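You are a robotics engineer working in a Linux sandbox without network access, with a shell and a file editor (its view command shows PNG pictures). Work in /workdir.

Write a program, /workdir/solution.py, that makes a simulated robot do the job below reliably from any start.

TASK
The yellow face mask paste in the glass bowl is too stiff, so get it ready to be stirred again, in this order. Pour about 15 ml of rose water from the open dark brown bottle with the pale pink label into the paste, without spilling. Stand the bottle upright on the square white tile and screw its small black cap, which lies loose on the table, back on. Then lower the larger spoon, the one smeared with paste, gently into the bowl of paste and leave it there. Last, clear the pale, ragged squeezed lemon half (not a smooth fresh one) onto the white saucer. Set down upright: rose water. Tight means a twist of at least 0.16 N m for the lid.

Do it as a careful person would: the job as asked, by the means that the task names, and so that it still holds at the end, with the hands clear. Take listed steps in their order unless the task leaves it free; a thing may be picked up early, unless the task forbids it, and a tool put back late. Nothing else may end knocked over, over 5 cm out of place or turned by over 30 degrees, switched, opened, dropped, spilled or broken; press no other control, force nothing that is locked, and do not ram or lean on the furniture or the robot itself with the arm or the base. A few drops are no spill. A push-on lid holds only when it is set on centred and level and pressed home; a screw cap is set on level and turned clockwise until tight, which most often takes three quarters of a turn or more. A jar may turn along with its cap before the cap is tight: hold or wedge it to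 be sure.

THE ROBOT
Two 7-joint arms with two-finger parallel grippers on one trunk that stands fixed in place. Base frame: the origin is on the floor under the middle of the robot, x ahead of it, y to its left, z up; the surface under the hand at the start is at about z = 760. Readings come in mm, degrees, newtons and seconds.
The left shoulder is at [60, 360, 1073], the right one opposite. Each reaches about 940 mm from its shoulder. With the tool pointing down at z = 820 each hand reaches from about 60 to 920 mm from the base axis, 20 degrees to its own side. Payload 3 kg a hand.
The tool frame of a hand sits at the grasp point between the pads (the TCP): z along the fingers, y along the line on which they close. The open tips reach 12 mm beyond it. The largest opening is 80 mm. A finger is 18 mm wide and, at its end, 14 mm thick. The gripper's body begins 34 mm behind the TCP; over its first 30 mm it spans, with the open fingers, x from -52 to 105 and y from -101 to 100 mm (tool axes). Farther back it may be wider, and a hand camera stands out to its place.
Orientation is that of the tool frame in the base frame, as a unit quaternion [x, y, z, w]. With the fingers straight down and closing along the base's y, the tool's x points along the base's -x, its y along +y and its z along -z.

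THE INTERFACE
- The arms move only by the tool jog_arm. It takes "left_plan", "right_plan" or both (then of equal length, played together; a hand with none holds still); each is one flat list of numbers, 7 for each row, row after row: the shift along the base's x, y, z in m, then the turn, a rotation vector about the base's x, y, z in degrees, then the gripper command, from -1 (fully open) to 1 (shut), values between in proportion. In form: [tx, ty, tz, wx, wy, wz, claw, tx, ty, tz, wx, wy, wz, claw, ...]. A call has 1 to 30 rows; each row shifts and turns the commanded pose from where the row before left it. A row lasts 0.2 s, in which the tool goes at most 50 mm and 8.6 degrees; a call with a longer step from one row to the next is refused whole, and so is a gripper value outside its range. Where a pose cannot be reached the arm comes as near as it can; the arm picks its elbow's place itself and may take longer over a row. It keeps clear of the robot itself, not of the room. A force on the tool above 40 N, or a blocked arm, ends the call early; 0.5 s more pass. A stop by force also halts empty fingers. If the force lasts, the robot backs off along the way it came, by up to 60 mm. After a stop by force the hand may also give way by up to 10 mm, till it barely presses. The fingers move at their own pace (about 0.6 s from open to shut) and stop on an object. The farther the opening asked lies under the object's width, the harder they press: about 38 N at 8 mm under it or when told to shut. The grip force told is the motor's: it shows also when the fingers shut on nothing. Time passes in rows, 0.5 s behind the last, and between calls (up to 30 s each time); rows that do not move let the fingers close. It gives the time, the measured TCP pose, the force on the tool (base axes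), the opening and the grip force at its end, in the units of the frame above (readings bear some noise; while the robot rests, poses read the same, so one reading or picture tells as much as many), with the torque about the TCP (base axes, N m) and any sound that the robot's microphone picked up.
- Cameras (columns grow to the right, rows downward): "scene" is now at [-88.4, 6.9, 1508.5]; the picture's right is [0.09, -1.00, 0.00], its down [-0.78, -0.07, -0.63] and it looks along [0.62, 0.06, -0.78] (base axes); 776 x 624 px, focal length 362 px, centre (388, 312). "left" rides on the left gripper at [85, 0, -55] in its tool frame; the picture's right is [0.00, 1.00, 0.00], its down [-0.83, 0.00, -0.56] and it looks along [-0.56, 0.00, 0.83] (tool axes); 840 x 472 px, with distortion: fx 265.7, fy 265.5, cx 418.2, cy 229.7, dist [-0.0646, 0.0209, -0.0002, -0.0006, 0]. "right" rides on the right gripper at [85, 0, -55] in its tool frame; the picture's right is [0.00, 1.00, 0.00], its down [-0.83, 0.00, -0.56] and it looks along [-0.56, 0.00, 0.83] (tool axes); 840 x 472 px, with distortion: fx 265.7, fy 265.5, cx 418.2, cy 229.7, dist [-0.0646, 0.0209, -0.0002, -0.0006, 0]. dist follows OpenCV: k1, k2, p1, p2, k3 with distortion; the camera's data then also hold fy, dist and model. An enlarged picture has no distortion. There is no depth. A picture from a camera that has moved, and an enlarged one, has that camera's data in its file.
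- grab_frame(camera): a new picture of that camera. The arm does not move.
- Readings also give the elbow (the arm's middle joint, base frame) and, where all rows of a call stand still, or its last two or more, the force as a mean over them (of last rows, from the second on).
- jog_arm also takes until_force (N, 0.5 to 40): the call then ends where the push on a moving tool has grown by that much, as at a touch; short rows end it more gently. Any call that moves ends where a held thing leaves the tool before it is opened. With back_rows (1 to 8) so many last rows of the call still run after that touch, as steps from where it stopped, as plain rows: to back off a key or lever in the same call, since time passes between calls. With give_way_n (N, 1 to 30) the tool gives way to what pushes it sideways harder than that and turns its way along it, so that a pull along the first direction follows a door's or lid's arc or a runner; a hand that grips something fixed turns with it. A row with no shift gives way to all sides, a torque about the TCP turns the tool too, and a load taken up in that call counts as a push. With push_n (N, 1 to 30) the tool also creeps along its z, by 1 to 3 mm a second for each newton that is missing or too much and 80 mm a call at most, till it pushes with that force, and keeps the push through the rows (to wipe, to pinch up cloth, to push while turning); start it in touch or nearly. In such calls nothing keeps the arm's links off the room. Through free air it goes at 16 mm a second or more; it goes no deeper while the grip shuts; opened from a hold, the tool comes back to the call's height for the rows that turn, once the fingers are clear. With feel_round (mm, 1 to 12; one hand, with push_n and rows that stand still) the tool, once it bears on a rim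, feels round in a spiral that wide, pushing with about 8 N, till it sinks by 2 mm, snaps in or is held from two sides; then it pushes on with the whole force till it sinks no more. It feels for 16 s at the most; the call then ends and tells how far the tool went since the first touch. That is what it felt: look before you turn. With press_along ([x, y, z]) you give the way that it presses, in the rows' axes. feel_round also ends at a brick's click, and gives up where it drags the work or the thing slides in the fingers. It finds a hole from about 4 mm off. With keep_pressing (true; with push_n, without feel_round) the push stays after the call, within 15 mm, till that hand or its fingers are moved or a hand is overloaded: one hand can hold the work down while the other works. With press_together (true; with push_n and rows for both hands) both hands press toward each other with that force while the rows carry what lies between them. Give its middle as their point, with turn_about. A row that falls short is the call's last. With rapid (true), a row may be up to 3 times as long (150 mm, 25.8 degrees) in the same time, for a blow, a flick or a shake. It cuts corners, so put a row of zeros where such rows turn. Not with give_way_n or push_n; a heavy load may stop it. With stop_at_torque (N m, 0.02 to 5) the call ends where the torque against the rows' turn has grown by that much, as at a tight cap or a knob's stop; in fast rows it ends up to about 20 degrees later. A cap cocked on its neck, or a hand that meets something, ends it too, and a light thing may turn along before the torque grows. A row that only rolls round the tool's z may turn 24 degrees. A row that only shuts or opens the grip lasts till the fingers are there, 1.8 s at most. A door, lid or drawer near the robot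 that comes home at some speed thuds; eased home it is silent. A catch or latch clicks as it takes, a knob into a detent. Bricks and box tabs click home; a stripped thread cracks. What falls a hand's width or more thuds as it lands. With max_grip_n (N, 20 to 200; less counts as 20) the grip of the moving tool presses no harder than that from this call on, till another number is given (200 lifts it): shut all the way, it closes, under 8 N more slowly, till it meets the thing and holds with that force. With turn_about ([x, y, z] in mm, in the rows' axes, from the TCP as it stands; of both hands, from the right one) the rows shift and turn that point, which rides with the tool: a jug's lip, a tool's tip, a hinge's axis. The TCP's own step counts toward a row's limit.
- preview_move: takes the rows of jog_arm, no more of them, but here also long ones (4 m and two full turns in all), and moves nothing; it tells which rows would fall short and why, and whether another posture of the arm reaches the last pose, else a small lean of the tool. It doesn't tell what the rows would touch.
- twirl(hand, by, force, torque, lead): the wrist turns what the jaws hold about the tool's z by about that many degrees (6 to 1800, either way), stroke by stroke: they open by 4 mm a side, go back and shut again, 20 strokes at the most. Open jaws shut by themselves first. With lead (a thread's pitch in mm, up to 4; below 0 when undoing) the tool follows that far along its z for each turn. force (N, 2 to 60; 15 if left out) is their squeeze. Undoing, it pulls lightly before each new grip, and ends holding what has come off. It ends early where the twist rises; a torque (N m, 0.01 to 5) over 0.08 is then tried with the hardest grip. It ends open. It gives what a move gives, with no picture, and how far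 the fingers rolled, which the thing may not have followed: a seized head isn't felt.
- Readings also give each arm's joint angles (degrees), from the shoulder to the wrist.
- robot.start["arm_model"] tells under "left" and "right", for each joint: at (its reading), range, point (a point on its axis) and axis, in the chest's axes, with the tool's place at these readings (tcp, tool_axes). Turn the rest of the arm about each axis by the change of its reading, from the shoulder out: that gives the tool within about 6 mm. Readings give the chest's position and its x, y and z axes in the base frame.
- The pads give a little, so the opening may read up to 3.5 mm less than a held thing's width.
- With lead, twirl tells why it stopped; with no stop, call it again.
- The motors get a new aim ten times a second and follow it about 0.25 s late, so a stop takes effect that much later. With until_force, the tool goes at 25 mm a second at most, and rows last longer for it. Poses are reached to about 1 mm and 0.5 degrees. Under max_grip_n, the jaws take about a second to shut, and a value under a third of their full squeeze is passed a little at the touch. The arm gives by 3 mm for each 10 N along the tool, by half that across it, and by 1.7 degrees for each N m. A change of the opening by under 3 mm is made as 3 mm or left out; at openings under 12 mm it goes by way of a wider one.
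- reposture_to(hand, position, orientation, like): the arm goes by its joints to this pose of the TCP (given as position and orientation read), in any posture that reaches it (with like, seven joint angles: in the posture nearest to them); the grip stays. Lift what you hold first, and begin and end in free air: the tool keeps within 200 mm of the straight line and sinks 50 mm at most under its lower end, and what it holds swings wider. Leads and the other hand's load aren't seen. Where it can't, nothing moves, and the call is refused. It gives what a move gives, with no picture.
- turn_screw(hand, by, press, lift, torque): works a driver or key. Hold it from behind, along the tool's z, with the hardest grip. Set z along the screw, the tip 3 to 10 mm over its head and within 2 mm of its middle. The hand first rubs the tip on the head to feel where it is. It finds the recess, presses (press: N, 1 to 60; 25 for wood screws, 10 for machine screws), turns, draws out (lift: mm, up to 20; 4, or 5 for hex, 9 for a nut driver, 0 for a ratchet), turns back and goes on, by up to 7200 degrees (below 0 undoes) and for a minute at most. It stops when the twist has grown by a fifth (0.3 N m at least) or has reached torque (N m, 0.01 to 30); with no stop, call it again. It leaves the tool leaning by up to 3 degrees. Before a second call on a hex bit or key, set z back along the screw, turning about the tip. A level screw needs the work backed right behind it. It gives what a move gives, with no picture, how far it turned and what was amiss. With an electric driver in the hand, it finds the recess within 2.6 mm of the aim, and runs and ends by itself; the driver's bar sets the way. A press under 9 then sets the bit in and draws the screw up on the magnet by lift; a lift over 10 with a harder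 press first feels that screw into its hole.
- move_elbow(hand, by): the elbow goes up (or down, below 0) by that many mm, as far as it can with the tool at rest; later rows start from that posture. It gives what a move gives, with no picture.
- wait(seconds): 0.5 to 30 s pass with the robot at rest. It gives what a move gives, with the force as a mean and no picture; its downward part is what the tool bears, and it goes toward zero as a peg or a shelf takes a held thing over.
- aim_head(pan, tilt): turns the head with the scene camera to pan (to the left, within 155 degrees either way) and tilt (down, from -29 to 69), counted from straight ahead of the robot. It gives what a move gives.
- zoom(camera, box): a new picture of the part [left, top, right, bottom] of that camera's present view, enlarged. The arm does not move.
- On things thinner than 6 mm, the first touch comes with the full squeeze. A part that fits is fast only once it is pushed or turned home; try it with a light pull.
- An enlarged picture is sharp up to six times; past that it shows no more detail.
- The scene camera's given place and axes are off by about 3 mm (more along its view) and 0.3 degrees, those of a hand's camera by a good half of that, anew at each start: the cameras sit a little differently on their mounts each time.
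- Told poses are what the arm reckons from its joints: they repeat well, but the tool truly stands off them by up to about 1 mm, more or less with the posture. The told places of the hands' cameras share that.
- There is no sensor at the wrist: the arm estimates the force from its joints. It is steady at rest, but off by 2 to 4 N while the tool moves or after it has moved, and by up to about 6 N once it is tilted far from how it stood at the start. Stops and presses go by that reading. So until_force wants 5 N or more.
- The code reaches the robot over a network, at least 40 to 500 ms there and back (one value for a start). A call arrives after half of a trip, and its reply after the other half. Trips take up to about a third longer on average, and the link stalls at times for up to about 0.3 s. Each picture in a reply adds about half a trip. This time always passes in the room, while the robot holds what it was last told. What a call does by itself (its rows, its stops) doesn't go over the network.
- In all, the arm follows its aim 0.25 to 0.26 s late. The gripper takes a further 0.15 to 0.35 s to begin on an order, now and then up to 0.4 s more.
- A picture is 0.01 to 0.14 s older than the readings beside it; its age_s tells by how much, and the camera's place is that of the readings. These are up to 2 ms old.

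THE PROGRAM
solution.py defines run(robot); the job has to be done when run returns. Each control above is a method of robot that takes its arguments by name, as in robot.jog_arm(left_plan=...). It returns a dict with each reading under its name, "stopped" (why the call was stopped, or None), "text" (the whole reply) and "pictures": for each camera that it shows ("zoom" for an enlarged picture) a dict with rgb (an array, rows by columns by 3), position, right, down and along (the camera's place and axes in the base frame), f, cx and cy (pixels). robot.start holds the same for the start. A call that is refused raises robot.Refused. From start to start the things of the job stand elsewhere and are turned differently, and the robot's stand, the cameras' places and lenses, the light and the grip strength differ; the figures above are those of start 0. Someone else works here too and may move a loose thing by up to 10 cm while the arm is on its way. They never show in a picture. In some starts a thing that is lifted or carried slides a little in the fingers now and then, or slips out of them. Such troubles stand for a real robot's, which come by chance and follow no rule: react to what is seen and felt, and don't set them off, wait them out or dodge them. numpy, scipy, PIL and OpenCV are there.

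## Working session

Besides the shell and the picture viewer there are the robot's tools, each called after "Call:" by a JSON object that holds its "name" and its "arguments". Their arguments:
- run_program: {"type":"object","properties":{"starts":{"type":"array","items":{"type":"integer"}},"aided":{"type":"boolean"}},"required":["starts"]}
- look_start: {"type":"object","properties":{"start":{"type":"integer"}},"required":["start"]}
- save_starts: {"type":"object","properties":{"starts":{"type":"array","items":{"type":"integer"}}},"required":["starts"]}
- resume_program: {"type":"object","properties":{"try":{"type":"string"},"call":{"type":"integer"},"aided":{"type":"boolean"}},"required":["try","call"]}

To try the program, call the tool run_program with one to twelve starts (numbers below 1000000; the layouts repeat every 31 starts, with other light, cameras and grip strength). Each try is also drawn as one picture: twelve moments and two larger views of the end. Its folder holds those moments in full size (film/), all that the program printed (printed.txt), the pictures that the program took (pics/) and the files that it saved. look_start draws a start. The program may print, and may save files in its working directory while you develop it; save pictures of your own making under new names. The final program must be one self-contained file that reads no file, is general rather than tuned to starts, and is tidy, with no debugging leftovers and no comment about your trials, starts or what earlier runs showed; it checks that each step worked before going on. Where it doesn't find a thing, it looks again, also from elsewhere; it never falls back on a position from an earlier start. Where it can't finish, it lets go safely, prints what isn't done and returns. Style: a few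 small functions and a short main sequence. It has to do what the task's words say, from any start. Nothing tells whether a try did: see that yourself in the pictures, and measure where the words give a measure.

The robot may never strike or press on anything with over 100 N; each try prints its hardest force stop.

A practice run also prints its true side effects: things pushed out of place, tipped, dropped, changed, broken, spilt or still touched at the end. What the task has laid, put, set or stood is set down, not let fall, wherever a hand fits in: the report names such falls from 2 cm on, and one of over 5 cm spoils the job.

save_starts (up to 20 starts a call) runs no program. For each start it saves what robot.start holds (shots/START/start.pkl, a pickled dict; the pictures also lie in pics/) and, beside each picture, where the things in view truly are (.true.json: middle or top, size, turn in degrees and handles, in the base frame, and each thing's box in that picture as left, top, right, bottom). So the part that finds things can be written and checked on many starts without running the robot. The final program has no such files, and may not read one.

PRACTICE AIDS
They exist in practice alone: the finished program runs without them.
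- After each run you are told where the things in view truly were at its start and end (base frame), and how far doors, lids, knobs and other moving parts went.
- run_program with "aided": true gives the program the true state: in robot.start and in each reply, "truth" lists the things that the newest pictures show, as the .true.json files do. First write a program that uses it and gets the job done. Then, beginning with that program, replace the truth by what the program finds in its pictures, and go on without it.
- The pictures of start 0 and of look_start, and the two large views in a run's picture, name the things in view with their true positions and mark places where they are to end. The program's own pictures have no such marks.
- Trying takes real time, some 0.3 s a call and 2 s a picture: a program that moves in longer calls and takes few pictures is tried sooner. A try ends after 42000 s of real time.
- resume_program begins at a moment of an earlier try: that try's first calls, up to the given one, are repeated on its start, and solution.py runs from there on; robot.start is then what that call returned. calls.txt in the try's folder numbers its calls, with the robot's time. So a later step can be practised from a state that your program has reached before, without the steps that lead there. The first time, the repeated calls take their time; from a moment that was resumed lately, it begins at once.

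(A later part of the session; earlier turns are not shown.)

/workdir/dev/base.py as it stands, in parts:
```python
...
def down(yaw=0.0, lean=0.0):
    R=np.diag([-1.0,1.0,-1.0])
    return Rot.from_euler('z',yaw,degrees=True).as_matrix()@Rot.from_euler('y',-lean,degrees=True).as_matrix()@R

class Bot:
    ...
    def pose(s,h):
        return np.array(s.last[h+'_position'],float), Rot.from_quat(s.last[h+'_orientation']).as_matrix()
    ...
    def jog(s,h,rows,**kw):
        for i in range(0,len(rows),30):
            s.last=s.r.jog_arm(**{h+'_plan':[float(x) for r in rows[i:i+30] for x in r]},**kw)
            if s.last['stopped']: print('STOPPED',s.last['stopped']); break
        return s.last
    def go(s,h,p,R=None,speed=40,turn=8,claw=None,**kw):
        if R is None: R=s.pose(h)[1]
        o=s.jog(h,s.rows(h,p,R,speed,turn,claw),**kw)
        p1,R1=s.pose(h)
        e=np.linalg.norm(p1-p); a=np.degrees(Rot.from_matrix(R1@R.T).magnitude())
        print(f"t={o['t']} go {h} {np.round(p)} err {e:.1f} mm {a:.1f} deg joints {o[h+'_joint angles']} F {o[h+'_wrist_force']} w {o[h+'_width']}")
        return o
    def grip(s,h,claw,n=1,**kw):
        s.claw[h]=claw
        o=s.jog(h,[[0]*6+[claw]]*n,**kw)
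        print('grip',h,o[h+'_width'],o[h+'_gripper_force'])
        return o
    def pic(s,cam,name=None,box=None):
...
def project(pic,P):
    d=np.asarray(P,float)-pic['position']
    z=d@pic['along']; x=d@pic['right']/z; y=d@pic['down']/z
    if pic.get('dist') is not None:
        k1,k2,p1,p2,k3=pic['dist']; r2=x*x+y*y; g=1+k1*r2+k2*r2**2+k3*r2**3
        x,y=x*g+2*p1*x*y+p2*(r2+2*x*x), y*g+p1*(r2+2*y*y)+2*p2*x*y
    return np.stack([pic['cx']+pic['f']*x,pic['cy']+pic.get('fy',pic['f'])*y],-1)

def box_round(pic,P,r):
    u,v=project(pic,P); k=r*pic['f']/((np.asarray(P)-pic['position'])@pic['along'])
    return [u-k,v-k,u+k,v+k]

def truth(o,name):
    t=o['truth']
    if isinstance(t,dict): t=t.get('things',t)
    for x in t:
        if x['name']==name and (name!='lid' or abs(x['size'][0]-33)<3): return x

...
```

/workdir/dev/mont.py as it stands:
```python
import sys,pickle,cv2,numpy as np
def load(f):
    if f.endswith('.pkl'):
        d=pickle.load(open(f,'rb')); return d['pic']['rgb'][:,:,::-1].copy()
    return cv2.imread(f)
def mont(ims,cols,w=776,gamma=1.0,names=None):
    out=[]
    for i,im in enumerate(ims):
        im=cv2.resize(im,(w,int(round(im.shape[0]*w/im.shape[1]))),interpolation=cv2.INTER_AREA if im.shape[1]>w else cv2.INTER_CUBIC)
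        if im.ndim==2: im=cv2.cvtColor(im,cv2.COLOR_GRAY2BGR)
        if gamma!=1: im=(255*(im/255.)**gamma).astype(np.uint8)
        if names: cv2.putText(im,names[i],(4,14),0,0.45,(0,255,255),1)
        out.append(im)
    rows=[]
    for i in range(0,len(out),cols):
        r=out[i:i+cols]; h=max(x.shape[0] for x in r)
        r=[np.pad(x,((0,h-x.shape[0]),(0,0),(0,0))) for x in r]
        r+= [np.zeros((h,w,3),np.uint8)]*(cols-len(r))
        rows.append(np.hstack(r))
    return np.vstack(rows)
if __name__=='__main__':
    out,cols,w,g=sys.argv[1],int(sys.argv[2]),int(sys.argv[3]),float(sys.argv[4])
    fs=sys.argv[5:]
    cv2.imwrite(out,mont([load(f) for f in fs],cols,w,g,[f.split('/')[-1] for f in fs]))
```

Call:
{"name": "resume_program", "arguments": {"try": "runs/005_start2", "call": 21, "aided": true}}

```text
start 2: the program ran to its end; ended at 76 s after 38 calls; force stops 0; side effects: rose water is still touched; picture: runs/006_start2/film.png
truly, at the start (base frame, mm): rose water bottle middle [569.0, -248.0, 811.0], turned 38.0 degrees; glass mixing bowl middle [816.0, -71.0, 784.0], turned 4.0 degrees; white test tile middle [512.0, -106.0, 763.0], turned 52.0 degrees; dessert spoon middle [371.0, 127.0, 767.0], turned -82.0 degrees; squeezed lemon half middle [568.0, 25.0, 775.0]; saucer middle [776.0, 176.0, 770.0], turned -129.0 degrees; empty glass bowl middle [575.0, 375.0, 784.0], turned 90.0 degrees; lid middle [390.0, -90.0, 770.0], turned 90.0 degrees; dial middle [415.0, 385.0, 808.0], turned to 0.0 degrees (shut 0.0, open 355.0); lid middle [305.0, -555.0, 841.0], turned 110.0 degrees; teaspoon middle [435.0, -535.0, 767.0], turned 98.0 degrees; kitchen timer middle [415.0, 385.0, 777.0], turned 70.0 degrees; lid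 middle [565.0, 500.0, 842.0], turned 90.0 degrees
truly, at the end (base frame, mm): rose water bottle middle [804.0, -93.0, 882.0], turned 8.0 degrees; glass mixing bowl middle [819.0, -66.0, 784.0], turned 4.0 degrees; white test tile middle [512.0, -106.0, 763.0], turned 52.0 degrees; dessert spoon middle [371.0, 127.0, 767.0], turned -82.0 degrees; squeezed lemon half middle [568.0, 25.0, 775.0]; saucer middle [776.0, 176.0, 770.0], turned -129.0 degrees; fresh lemon half middle [735.0, -455.0, 774.0]; empty glass bowl middle [575.0, 375.0, 784.0], turned 90.0 degrees; lid middle [390.0, -90.0, 770.0], turned 90.0 degrees; dial middle [415.0, 385.0, 808.0], turned to 0.0 degrees (shut 0.0, open 355.0); kitchen timer middle [415.0, 385.0, 777.0], turned 70.0 degrees; lid middle [565.0, 500.0, 842.0], turned 90.0 degrees
truly, parts that move: dial turns from 0 (shut) to 355 (open) degrees: 0 at the start, 0 to 0 on the way, 0 at the end
t=23.1 go right [ 569. -248.  889.] err 1.2 mm 0.0 deg joints [-14.2, 23.6, 8.4, 126.9, 71.2, 70.7, 31.9] F [3.5, 0.6, -3.4] w 42.1
t=26.4 go right [802. -94. 879.] err 1.5 mm 0.4 deg joints [2.6, 49.0, 15.6, 86.4, 98.1, 36.2, 45.4] F [2.8, -0.1, -2.0] w 42.1
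60 33.0 [36.0, 54.2, -26.7, 76.0, 34.9, 51.5, 118.7] [-0.2, 0.4, -1.3] []
    [-0.1, 0.0, -1.2] [0.01, 0.02, 0.01] []
65 39.4 [42.7, 60.6, -39.1, 70.8, 41.5, 60.2, 118.6] [0.7, 0.0, -1.2] []
    [0.5, -0.1, -0.8] [-0.09, 0.11, 0.03] []
70 45.7 [47.5, 68.2, -51.3, 64.9, 49.4, 69.3, 118.6] [-0.3, -0.8, -0.3] []
    [-0.2, -0.5, -0.2] [0.11, 0.1, -0.03] []
74 52.2 [49.6, 75.6, -62.5, 59.4, 57.3, 78.1, 118.7] [1.0, -0.2, -0.1] []
    [1.0, -0.3, 0.0] [0.01, 0.14, -0.08] []
78 58.5 [50.1, 88.8, -84.4, 51.6, 76.8, 91.1, 119.0] [1.0, -0.1, 0.5] []
    [1.2, 0.0, 0.6] [0.09, 0.08, -0.08] []
82 65.0 [48.7, 98.7, -103.7, 49.8, 94.8, 100.5, 118.9] [0.8, 0.4, 1.2] []
    [1.0, 0.5, 1.0] [0.09, 0.1, -0.11] []
```

```bash
cd /workdir/runs/006_start2; python3 ../../dev/mont.py /workdir/m1.png 3 560 0.7 l0.pkl l1.pkl t50.pkl t60_a.pkl t60_b.pkl t65_a.pkl t65_b.pkl t70_a.pkl t70_b.pkl t74_a.pkl t74_b.pkl t78_a.pkl t78_b.pkl t82_a.pkl l2.pkl
```

```text
(no output)
```

View /workdir/m1.png

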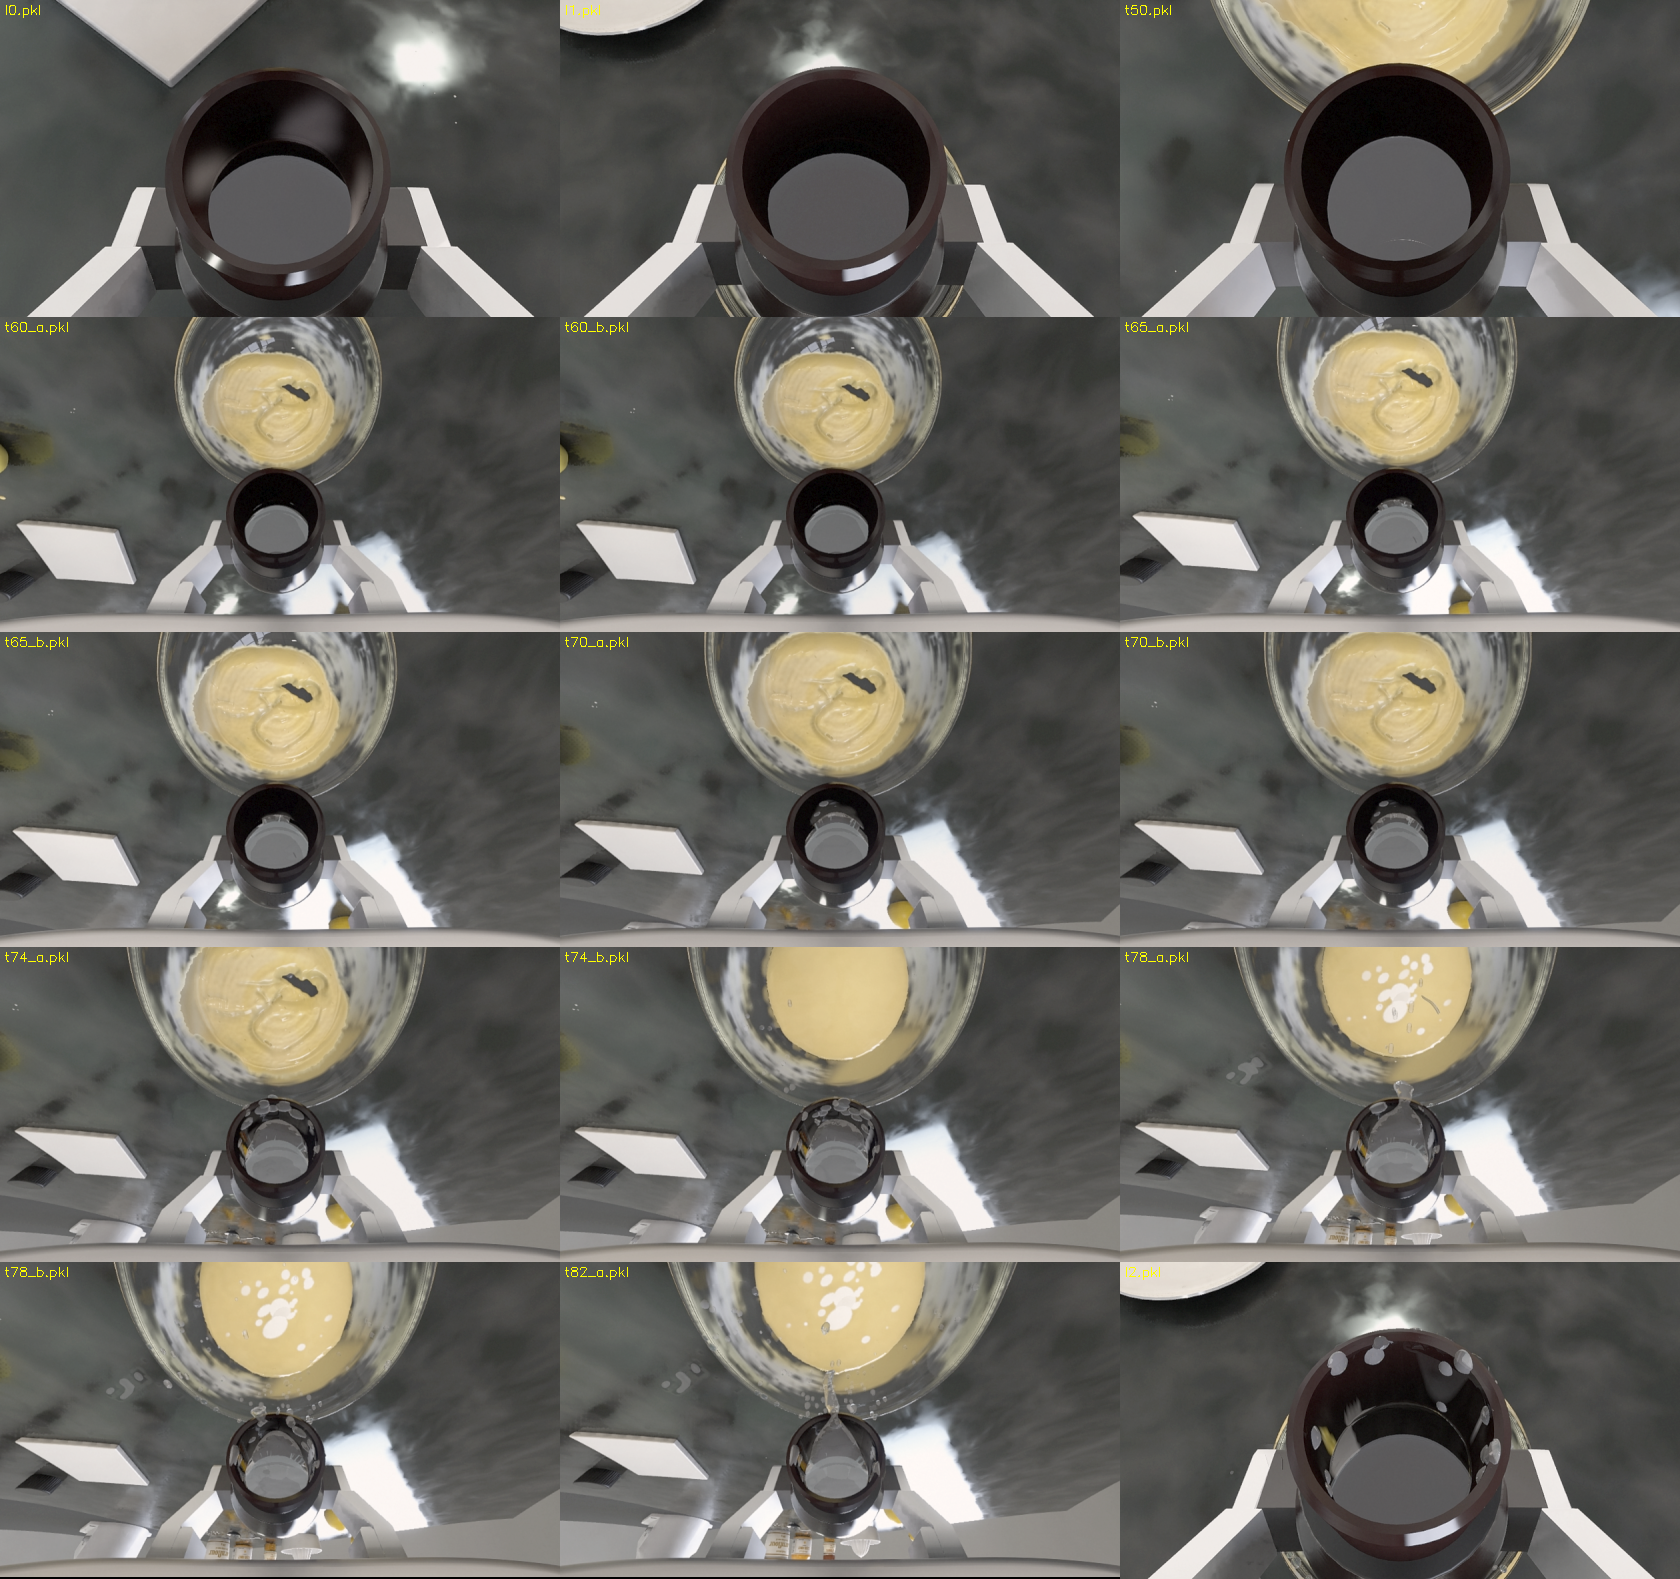

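View /workdir/runs/006_start2/film.png

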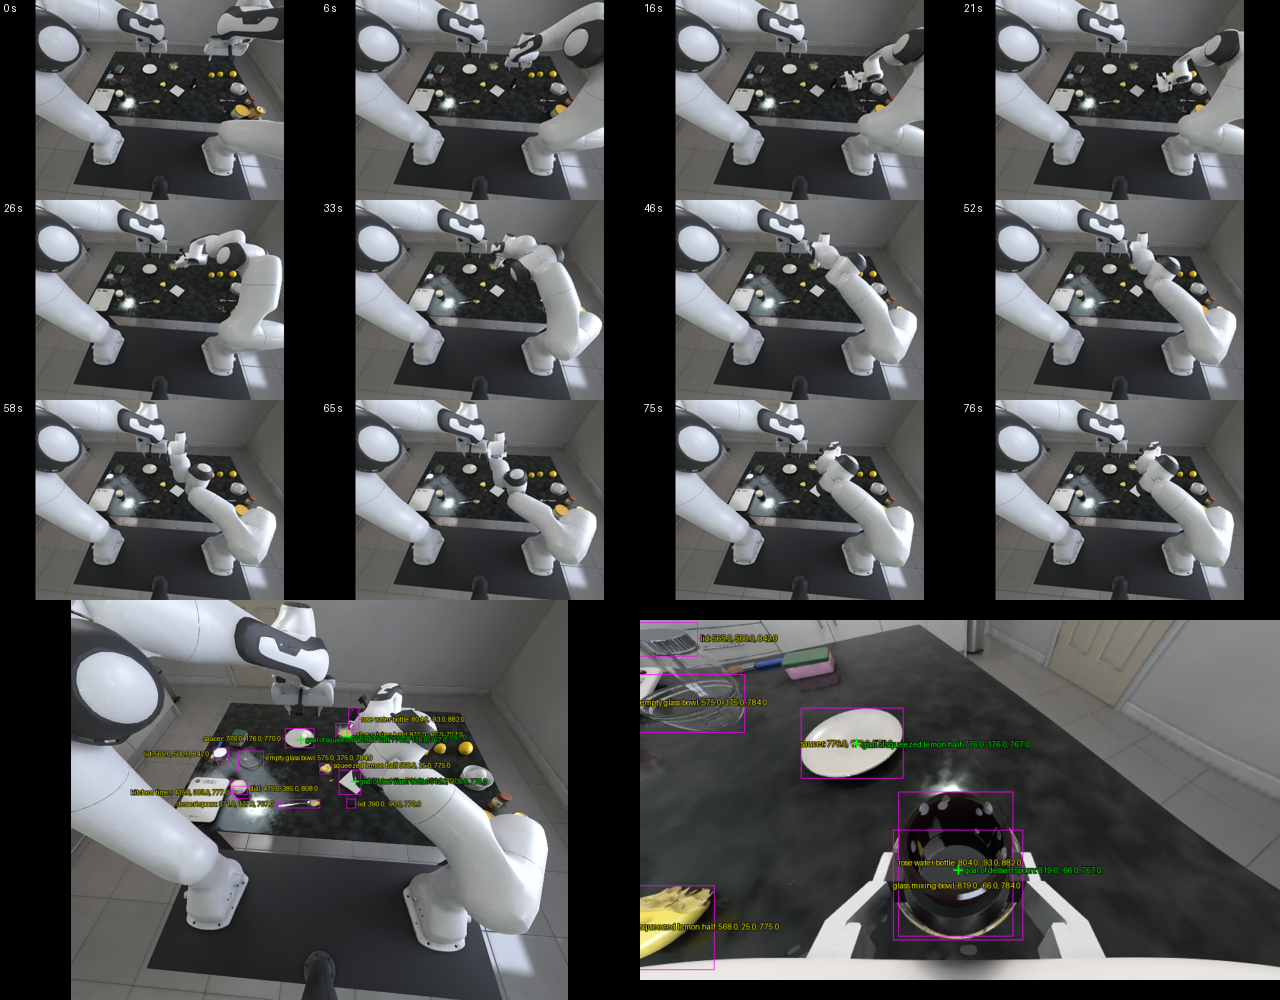

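```bash
cd /workdir/runs/006_start2; python3 ../../dev/mont.py /workdir/m1.png 2 840 0.8 t74_b.pkl t78_a.pkl t78_b.pkl t82_a.pkl t82_b.pkl bowl.pkl; cd /workdir; cat > dev/g1.py <<'E'
exec(open('dev/base.py').read())
import sys; sys.path.insert(0,'dev'); from mont import mont
def plane_view(pic,c,half,res,R=np.eye(3)):
    n=int(2*half/res); g=(np.arange(n)-(n-1)/2)*res
    P=np.asarray(c)+g[None,:,None]*R[:,0]+g[:,None,None]*R[:,1]
    uv=project(pic,P).astype(np.float32)
    return cv2.remap(pic['rgb'],uv[...,0],uv[...,1],cv2.INTER_LINEAR)
ims=[]
for f in ['005_start2/lev0','005_start2/lev8','005_start2/lev16','005_start2/lev24','006_start2/l0','005_start2/heldz']:
    d=pickle.load(open(f'runs/{f}.pkl','rb')); pic=d['pic']
    im=plane_view(pic,[569,-248,863],20,0.08)[:,:,::-1].copy()
    for r in (12,14): cv2.circle(im,(250,250),int(r/0.08),(0,255,0),1)
    ims.append(im); print(pic['position'],pic['f'],pic['rgb'].shape)
cv2.imwrite('m2.png',mont(ims,3,500,0.6))
E
python3 dev/g1.py
```

```text
[ 568.4 -247.6  963. ] 934.9 (475, 840, 3)
[ 555.  -246.7  962.9] 931.9 (475, 840, 3)
[ 539.8 -247.9  963.2] 1050.0 (475, 840, 3)
[ 524.  -246.5  963.3] 1153.6 (475, 840, 3)
[ 569.4 -266.3  909.5] 596.5 (475, 840, 3)
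[ 569.3 -266.4  909.5] 371.4 (475, 840, 3)
```

View /workdir/m1.png

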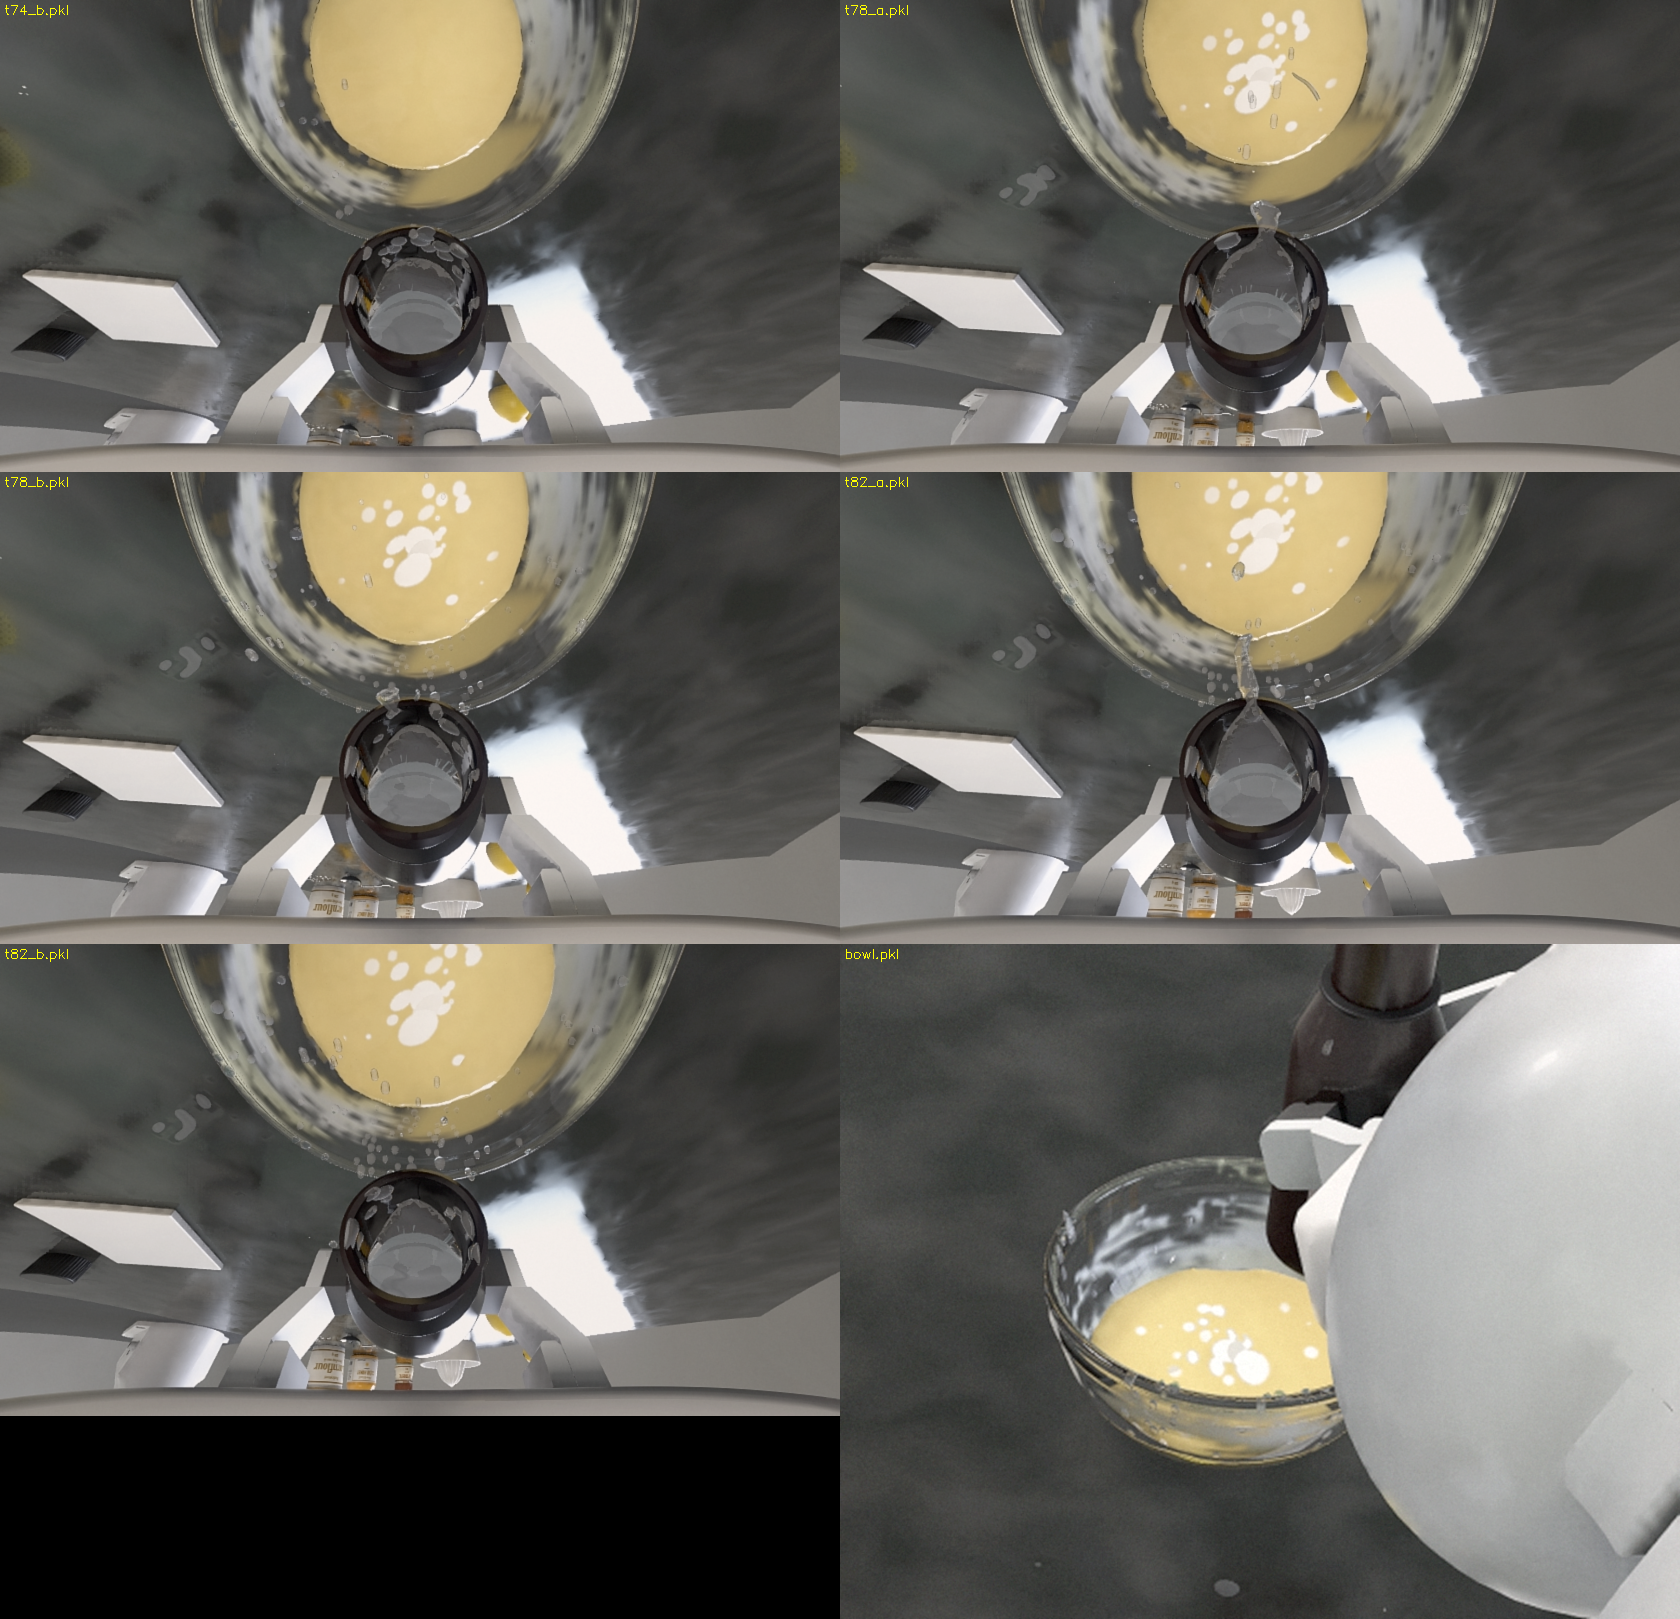

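View /workdir/m2.png

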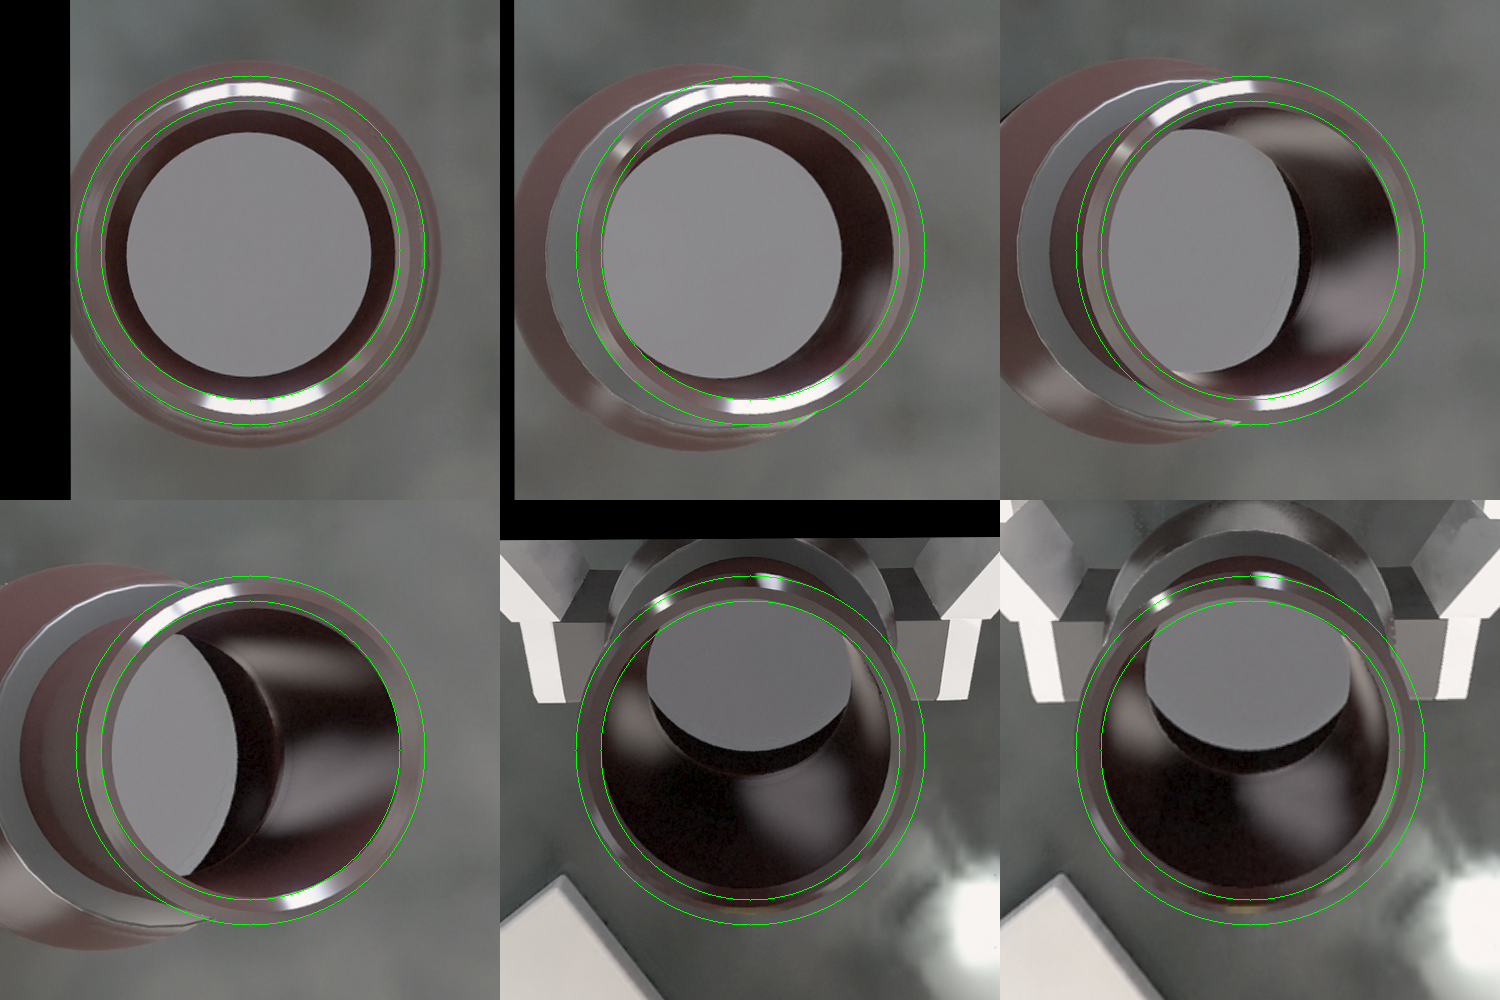

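```bash
cd /workdir; cat >> dev/base.py <<'E'

def extra(o): return [l for l in o['text'].split('\n') if not l.startswith(('left_','right_','chest','head','t:'))]
def show(o,h,*names):
    print('   t',o['t'],'P',o[h+'_position'],'F',o[h+'_wrist_force'],'T',o[h+'_torque'],'w',o[h+'_width'],o[h+'_gripper_force'],'q7',o[h+'_joint angles'][6],extra(o))
    for n in names:
        t=truth(o,n); print('      ',t and {k:v for k,v in t.items() if k not in('size','box')})
E
cat > dev/e4.py <<'E'
def run(robot):
    b=Bot(robot); b.claw['right']=1
    h='right'; T=np.array([512,-106,767.]); C=np.array([390,-90,770.])
    p,R=b.pose(h)
    b.go(h,p+[0,0,40],speed=20)
    b.go(h,np.r_[T[:2],p[2]+20],speed=25)
    o=b.go(h,np.r_[T[:2],p[2]+3],speed=3,until_force=5); show(o,h,'rose water bottle')
    b.grip(h,-1)
    p,R=b.pose(h)
    b.go(h,p-R[:,2]*70); b.go(h,p-R[:,2]*70+[0,-100,150])
    b.go('left',[450,200,1000]); b.go('left',C+[0,0,160],down(-30))
    h='left'
    b.go(h,C+[0,0,50]); o=b.go(h,C+[0,0,6],speed=15)
    o=b.grip(h,1,max_grip_n=30); show(o,h,'lid')
    b.go(h,C+[0,0,160]); p=b.pic(h,'c0')
    o=b.go(h,T+[0,0,103+16+15]); p=b.pic(h,'c1'); show(b.last,h); print([t for t in b.o['truth'] if t['name'] in('lid','rose water bottle')])
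    p=b.pic('scene'); b.pic('scene','s1',box_round(p,T+[0,0,100],60))
    o=b.go(h,T+[0,0,103-10],speed=3,until_force=6); show(o,h,'lid','rose water bottle')
    p=b.pic(h,'c2'); print([t for t in b.o['truth'] if t['name'] in('lid','rose water bottle')])
    p=b.pic('scene'); b.pic('scene','s2',box_round(p,T+[0,0,100],60))
    for i in range(4):
        o=b.jog(h,[[0,0,0,0,0,-10,1]]*3,push_n=8); b.pic(h); o['truth']=b.o['truth']; show(o,h,'lid','rose water bottle')
    b.pic('scene','s3',box_round(p,T+[0,0,100],60))
E
cat dev/base.py dev/e4.py > solution.py
```

```text
(no output)
```

Call:
{"name": "resume_program", "arguments": {"try": "runs/005_start2", "call": 21, "aided": true}}

```text
start 2: the program ran to its end; ended at 60 s after 30 calls; force stops 0; side effects: rose water/cap is still touched; picture: runs/007_start2/film.png
truly, at the start (base frame, mm): rose water bottle middle [569.0, -248.0, 811.0], turned 38.0 degrees; glass mixing bowl middle [816.0, -71.0, 784.0], turned 4.0 degrees; white test tile middle [512.0, -106.0, 763.0], turned 52.0 degrees; dessert spoon middle [371.0, 127.0, 767.0], turned -82.0 degrees; squeezed lemon half middle [568.0, 25.0, 775.0]; saucer middle [776.0, 176.0, 770.0], turned -129.0 degrees; empty glass bowl middle [575.0, 375.0, 784.0], turned 90.0 degrees; lid middle [390.0, -90.0, 770.0], turned 90.0 degrees; dial middle [415.0, 385.0, 808.0], turned to 0.0 degrees (shut 0.0, open 355.0); lid middle [305.0, -555.0, 841.0], turned 110.0 degrees; teaspoon middle [435.0, -535.0, 767.0], turned 98.0 degrees; kitchen timer middle [415.0, 385.0, 777.0], turned 70.0 degrees; lid middle [565.0, 500.0, 842.0], turned 90.0 degrees
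truly, at the end (base frame, mm): rose water bottle middle [524.0, -108.0, 820.0], turned 34.0 degrees; glass mixing bowl middle [816.0, -71.0, 784.0], turned 4.0 degrees; white test tile middle [512.0, -106.0, 763.0], turned 52.0 degrees; dessert spoon middle [371.0, 127.0, 767.0], turned -82.0 degrees; squeezed lemon half middle [568.0, 25.0, 775.0]; saucer middle [776.0, 176.0, 770.0], turned -129.0 degrees; lid middle [512.0, -108.0, 883.0], turned -30.0 degrees; teaspoon middle [435.0, -535.0, 767.0], turned 98.0 degrees; fresh lemon half middle [735.0, -455.0, 774.0]; lid middle [305.0, -555.0, 841.0], turned 110.0 degrees; cornflour tub middle [305.0, -555.0, 801.0], turned 110.0 degrees; lemon juicer middle [560.0, -650.0, 797.0], turned 120.0 degrees
truly, parts that move: dial turns from 0 (shut) to 355 (open) degrees: 0 at the start, 0 to 0 on the way, 0 at the end
0 28.8 q7 22.8 ["left joints allow a turn about the tool's z of: [260.0, -130.0]", "stopped in row 8 (left hand): the force on the tool changed by as much as was asked; the commanded pose now lies on the row's line, as far along as the tool got"]
       {'name': 'lid', 'centre': [512.0, -106.0, 880.0], 'yaw': 90.0, 'tilt': 0, 'foot_top_z': [870.0, 890.0]}
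       {'name': 'rose water bottle', 'centre': [513.0, -105.0, 818.0], 'yaw': 38.0, 'tilt': 0, 'foot_top_z': [767.0, 870.0]}
[{'name': 'rose water bottle', 'centre': [513.0, -105.0, 818.0], 'size': [43.0, 43.0, 103.0], 'yaw': 38.0, 'tilt': 0, 'foot_top_z': [767.0, 870.0]}, {'name': 'lid', 'centre': [512.0, -106.0, 880.0], 'size': [33.0, 33.0, 20.0], 'yaw': 90.0, 'tilt': 0, 'foot_top_z': [870.0, 890.0]}, {'name': 'lid', 'centre': [305.0, -555.0, 841.0], 'size': [92.0, 92.0, 10.0], 'yaw': 110.0, 'tilt': 0, 'foot_top_z': [836.0, 846.0]}]
   t 52.4 P [512.0, -108.0, 886.1] F [-0.2, 0.8, 7.5] T [0.15, 0.3, -0.25] w 32.0 28.5 q7 -4.4 ["left joints allow a turn about the tool's z of: [230.0, -160.0]"]
       {'name': 'lid', 'centre': [511.0, -108.0, 881.0], 'yaw': 60.0, 'tilt': 0, 'foot_top_z': [870.0, 891.0]}
       {'name': 'rose water bottle', 'centre': [515.0, -104.0, 819.0], 'yaw': 37.0, 'tilt': 2, 'foot_top_z': [767.0, 871.0]}
   t 54.3 P [511.8, -107.9, 887.1] F [-1.6, 0.4, 7.5] T [0.16, 0.11, -0.09] w 32.0 28.8 q7 -31.9 ["left joints allow a turn about the tool's z of: [200.0, -190.0]"]
       {'name': 'lid', 'centre': [512.0, -108.0, 882.0], 'yaw': 30.0, 'tilt': 0, 'foot_top_z': [871.0, 892.0]}
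       {'name': 'rose water bottle', 'centre': [518.0, -103.0, 820.0], 'yaw': 36.0, 'tilt': 6, 'foot_top_z': [766.0, 874.0]}
   t 56.3 P [512.3, -107.1, 887.8] F [0.5, 2.4, 7.1] T [-0.01, 0.09, 0.03] w 32.0 28.5 q7 -59.4 ["left joints allow a turn about the tool's z of: [170.0, -220.0]"]
       {'name': 'lid', 'centre': [511.0, -108.0, 882.0], 'yaw': 0.0, 'tilt': 1, 'foot_top_z': [872.0, 893.0]}
       {'name': 'rose water bottle', 'centre': [521.0, -105.0, 820.0], 'yaw': 35.0, 'tilt': 9, 'foot_top_z': [765.0, 876.0]}
   t 58.3 P [512.9, -108.0, 888.1] F [2.1, 0.6, 10.4] T [-0.04, 0.3, 0.04] w 32.0 29.1 q7 -86.9 ["left joints allow a turn about the tool's z of: [140.0, -250.0]"]
       {'name': 'lid', 'centre': [512.0, -108.0, 883.0], 'yaw': -30.0, 'tilt': 1, 'foot_top_z': [873.0, 893.0]}
       {'name': 'rose water bottle', 'centre': [524.0, -108.0, 820.0], 'yaw': 34.0, 'tilt': 12, 'foot_top_z': [764.0, 877.0]}
```

```bash
cd /workdir/runs/007_start2; cat printed.txt | cut -c1-260 | head -22; cat calls.txt | tail -32 | tr '\n' ';'; python3 ../../dev/mont.py /workdir/m1.png 3 560 0.6 c0.pkl c1.pkl c2.pkl s1.pkl s2.pkl s3.pkl
```

```text
t=21.7 go right [ 569. -248.  849.] err 0.8 mm 0.0 deg joints [-13.9, 29.3, 8.4, 125.0, 72.0, 69.0, 28.3] F [2.9, 1.3, -3.1] w 42.1
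t=23.9 go right [ 512. -106.  829.] err 0.6 mm 0.2 deg joints [-4.9, 28.6, 17.9, 132.4, 89.4, 57.0, 21.8] F [3.5, 1.9, -0.7] w 42.1
STOPPED stopped in row 6 (right hand): the force on the tool changed by as much as was asked; the commanded pose now lies on the row's line, as far along as the tool got
t=26.1 go right [ 512. -106.  812.] err 4.1 mm 0.1 deg joints [-4.7, 30.9, 17.7, 131.3, 89.7, 56.7, 20.5] F [3.8, 0.7, -0.8] w 42.1
   t 26.1 P [512.5, -105.1, 816.4] F [3.8, 0.7, -0.8] T [-0.16, -0.02, 0.17] w 42.1 28.5 q7 20.5 ["right joints allow a turn about the tool's z of: [90.0, -220.0]", "stopped in row 6 (right hand): the force on the tool changed by as much as was asked; the comm
       {'name': 'rose water bottle', 'centre': [513.0, -105.0, 819.0], 'yaw': 38.0, 'tilt': 0, 'foot_top_z': [767.0, 870.0]}
grip right 80.0 0.1
t=29.0 go right [ 512. -170.  843.] err 0.6 mm 0.2 deg joints [-9.7, 24.9, 14.0, 135.0, 82.4, 62.3, 23.1] F [2.2, 0.6, -0.7] w 80.0
t=30.9 go right [ 512. -270.  993.] err 0.9 mm 0.1 deg joints [-17.7, 2.7, 7.1, 138.6, 67.6, 78.3, 39.0] F [3.1, 1.6, -2.6] w 80.0
t=32.7 go left [ 450  200 1000] err 0.6 mm 0.3 deg joints [19.2, -16.4, 3.2, 147.9, 1.3, 48.2, 21.4] F [2.6, -0.3, -1.4] w 80.0
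t=35.9 go left [390. -90. 930.] err 1.4 mm 0.3 deg joints [34.6, 13.2, 19.3, 124.6, -6.4, 43.4, 28.2] F [1.3, 1.0, -0.7] w 80.0
t=38.1 go left [390. -90. 820.] err 1.7 mm 0.0 deg joints [37.7, 26.7, 15.4, 124.6, -13.7, 30.6, 33.5] F [2.6, 0.1, 0.5] w 80.0
t=39.6 go left [390. -90. 776.] err 1.0 mm 0.0 deg joints [39.4, 32.9, 12.9, 123.1, -16.3, 26.0, 35.1] F [1.8, 1.0, 2.1] w 80.0
grip left 32.0 29.1
   t 41.4 P [390.5, -89.8, 775.3] F [1.8, 0.9, 1.9] T [-0.03, 0.24, 0.04] w 32.0 29.1 q7 35.1 ["left joints allow a turn about the tool's z of: [270.0, -130.0]"]
       {'name': 'lid', 'centre': [390.0, -89.0, 770.0], 'yaw': 90.0, 'tilt': 0, 'foot_top_z': [760.0, 780.0]}
t=43.1 go left [390. -90. 930.] err 0.4 mm 0.2 deg joints [34.4, 13.4, 19.6, 124.4, -6.6, 43.5, 28.4] F [0.9, -0.7, -1.4] w 32.0
t=45.2 go left [ 512. -106.  901.] err 0.7 mm 0.2 deg joints [32.0, 30.0, 15.3, 103.6, -10.4, 48.1, 22.4] F [1.1, -0.1, 0.0] w 32.0
   t 45.2 P [512.7, -106.1, 901.1] F [1.1, -0.1, 0.0] T [-0.12, 0.23, -0.06] w 32.0 28.8 q7 22.4 ["left joints allow a turn about the tool's z of: [250.0, -130.0]"]
[{'name': 'rose water bottle', 'centre': [513.0, -105.0, 818.0], 'size': [43.0, 43.0, 103.0], 'yaw': 38.0, 'tilt': 0, 'foot_top_z': [767.0, 870.0]}, {'name': 'lid', 'centre': [512.0, -106.0, 896.0], 'size': [33.0, 33.0, 20.0], 'yaw': 90.0, 'tilt': 0, 'foot_top
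STOPPED stopped in row 8 (left hand): the force on the tool changed by as much as was asked; the commanded pose now lies on the row's line, as far along as the tool got
t=49.3 go left [ 512. -106.  860.] err 25.5 mm 0.0 deg joints [32.4, 31.4, 14.9, 103.9, -10.9, 46.5, 22.8] F [2.0, 1.4, 0.0] w 32.0
20 18.6 s jog_arm;21 20.4 s jog_arm;22 21.7 s jog_arm;23 23.9 s jog_arm;24 26.1 s jog_arm;25 27.6 s jog_arm;26 29.0 s jog_arm;27 30.9 s jog_arm;28 32.7 s jog_arm;29 35.9 s jog_arm;30 38.1 s jog_arm;31 39.6 s jog_arm;32 41.4 s jog_arm;33 43.1 s jog_arm;34 43.4 s grab_frame;35 45.2 s jog_arm;36 45.6 s grab_frame;37 46.1 s grab_frame;38 46.7 s zoom;39 49.3 s jog_arm;40 49.6 s grab_frame;41 50.2 s grab_frame;42 50.7 s zoom;43 52.4 s jog_arm;44 52.7 s grab_frame;45 54.3 s jog_arm;46 54.7 s grab_frame;47 56.3 s jog_arm;48 56.6 s grab_frame;49 58.3 s jog_arm;50 58.6 s grab_frame;51 59.2 s zoom;
```

View /workdir/m1.png

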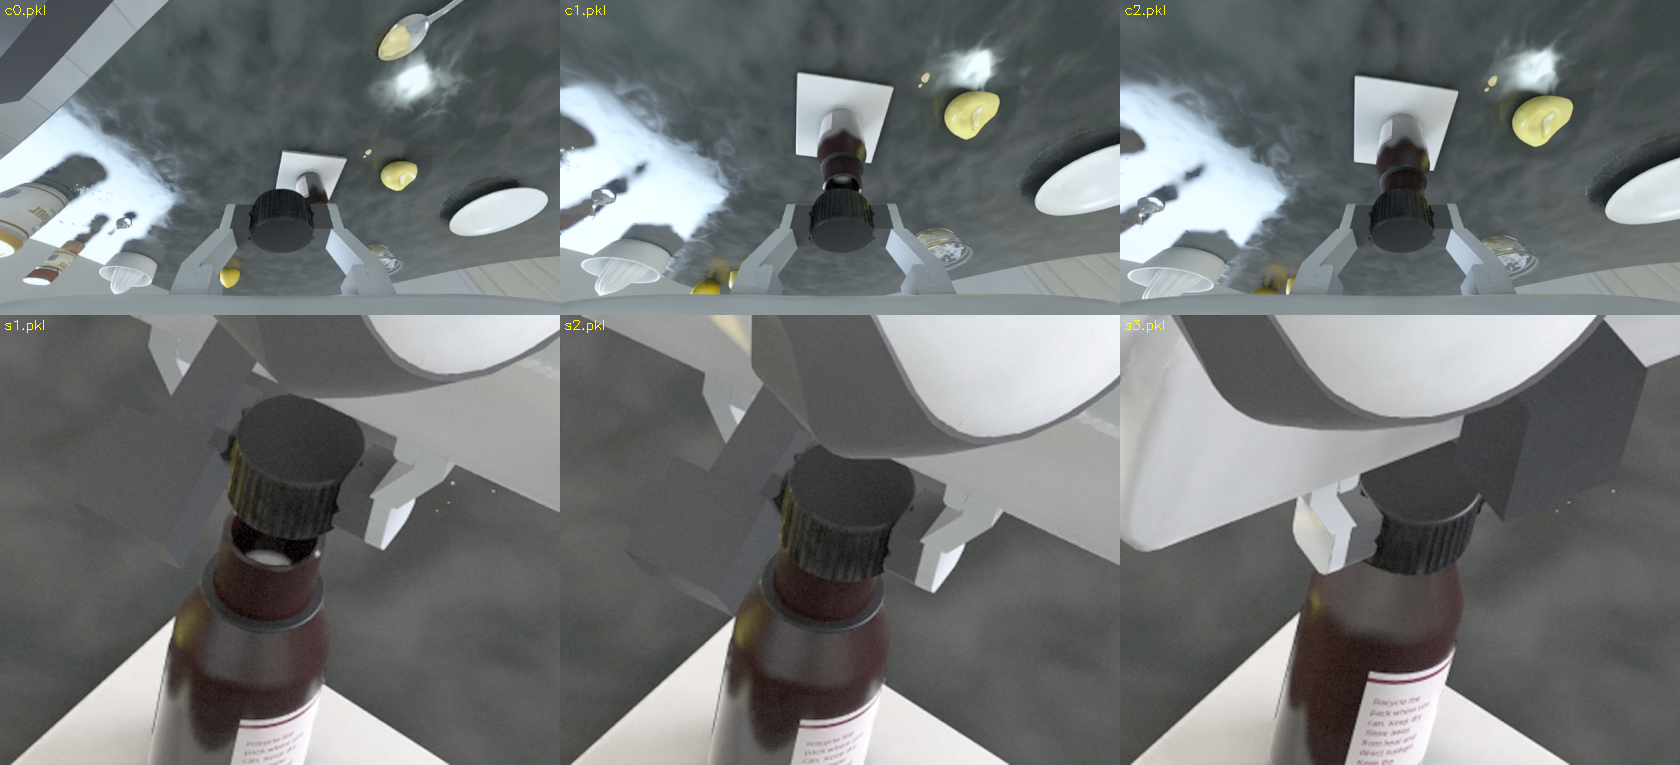

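```bash
cd /workdir; cat > dev/e5.py <<'E'
def run(robot):
    b=Bot(robot); b.claw['left']=1
    h='left'; R=down(-30)
    for off in [(1.2,0.6),(1.2,1.6),(2.2,0.6),(1.2,-0.4),(0.2,0.6),(1.2,2.6),(3.2,0.6)]:
        c=np.array([512+off[0],-106+off[1],890])
        b.go(h,c,R); b.go(h,c,R)
        p,_=b.pose(h)
        o=b.jog(h,[[0,0,-0.002,0,0,0,1]]*12,until_force=5); b.pic(h); o['truth']=b.o['truth']; print('OFF',off,p); show(o,h,'lid','rose water bottle')
        p,_=b.pose(h); b.go(h,np.r_[p[:2],891],speed=10)
E
cat dev/base.py dev/e5.py > solution.py
```

```text
(no output)
```

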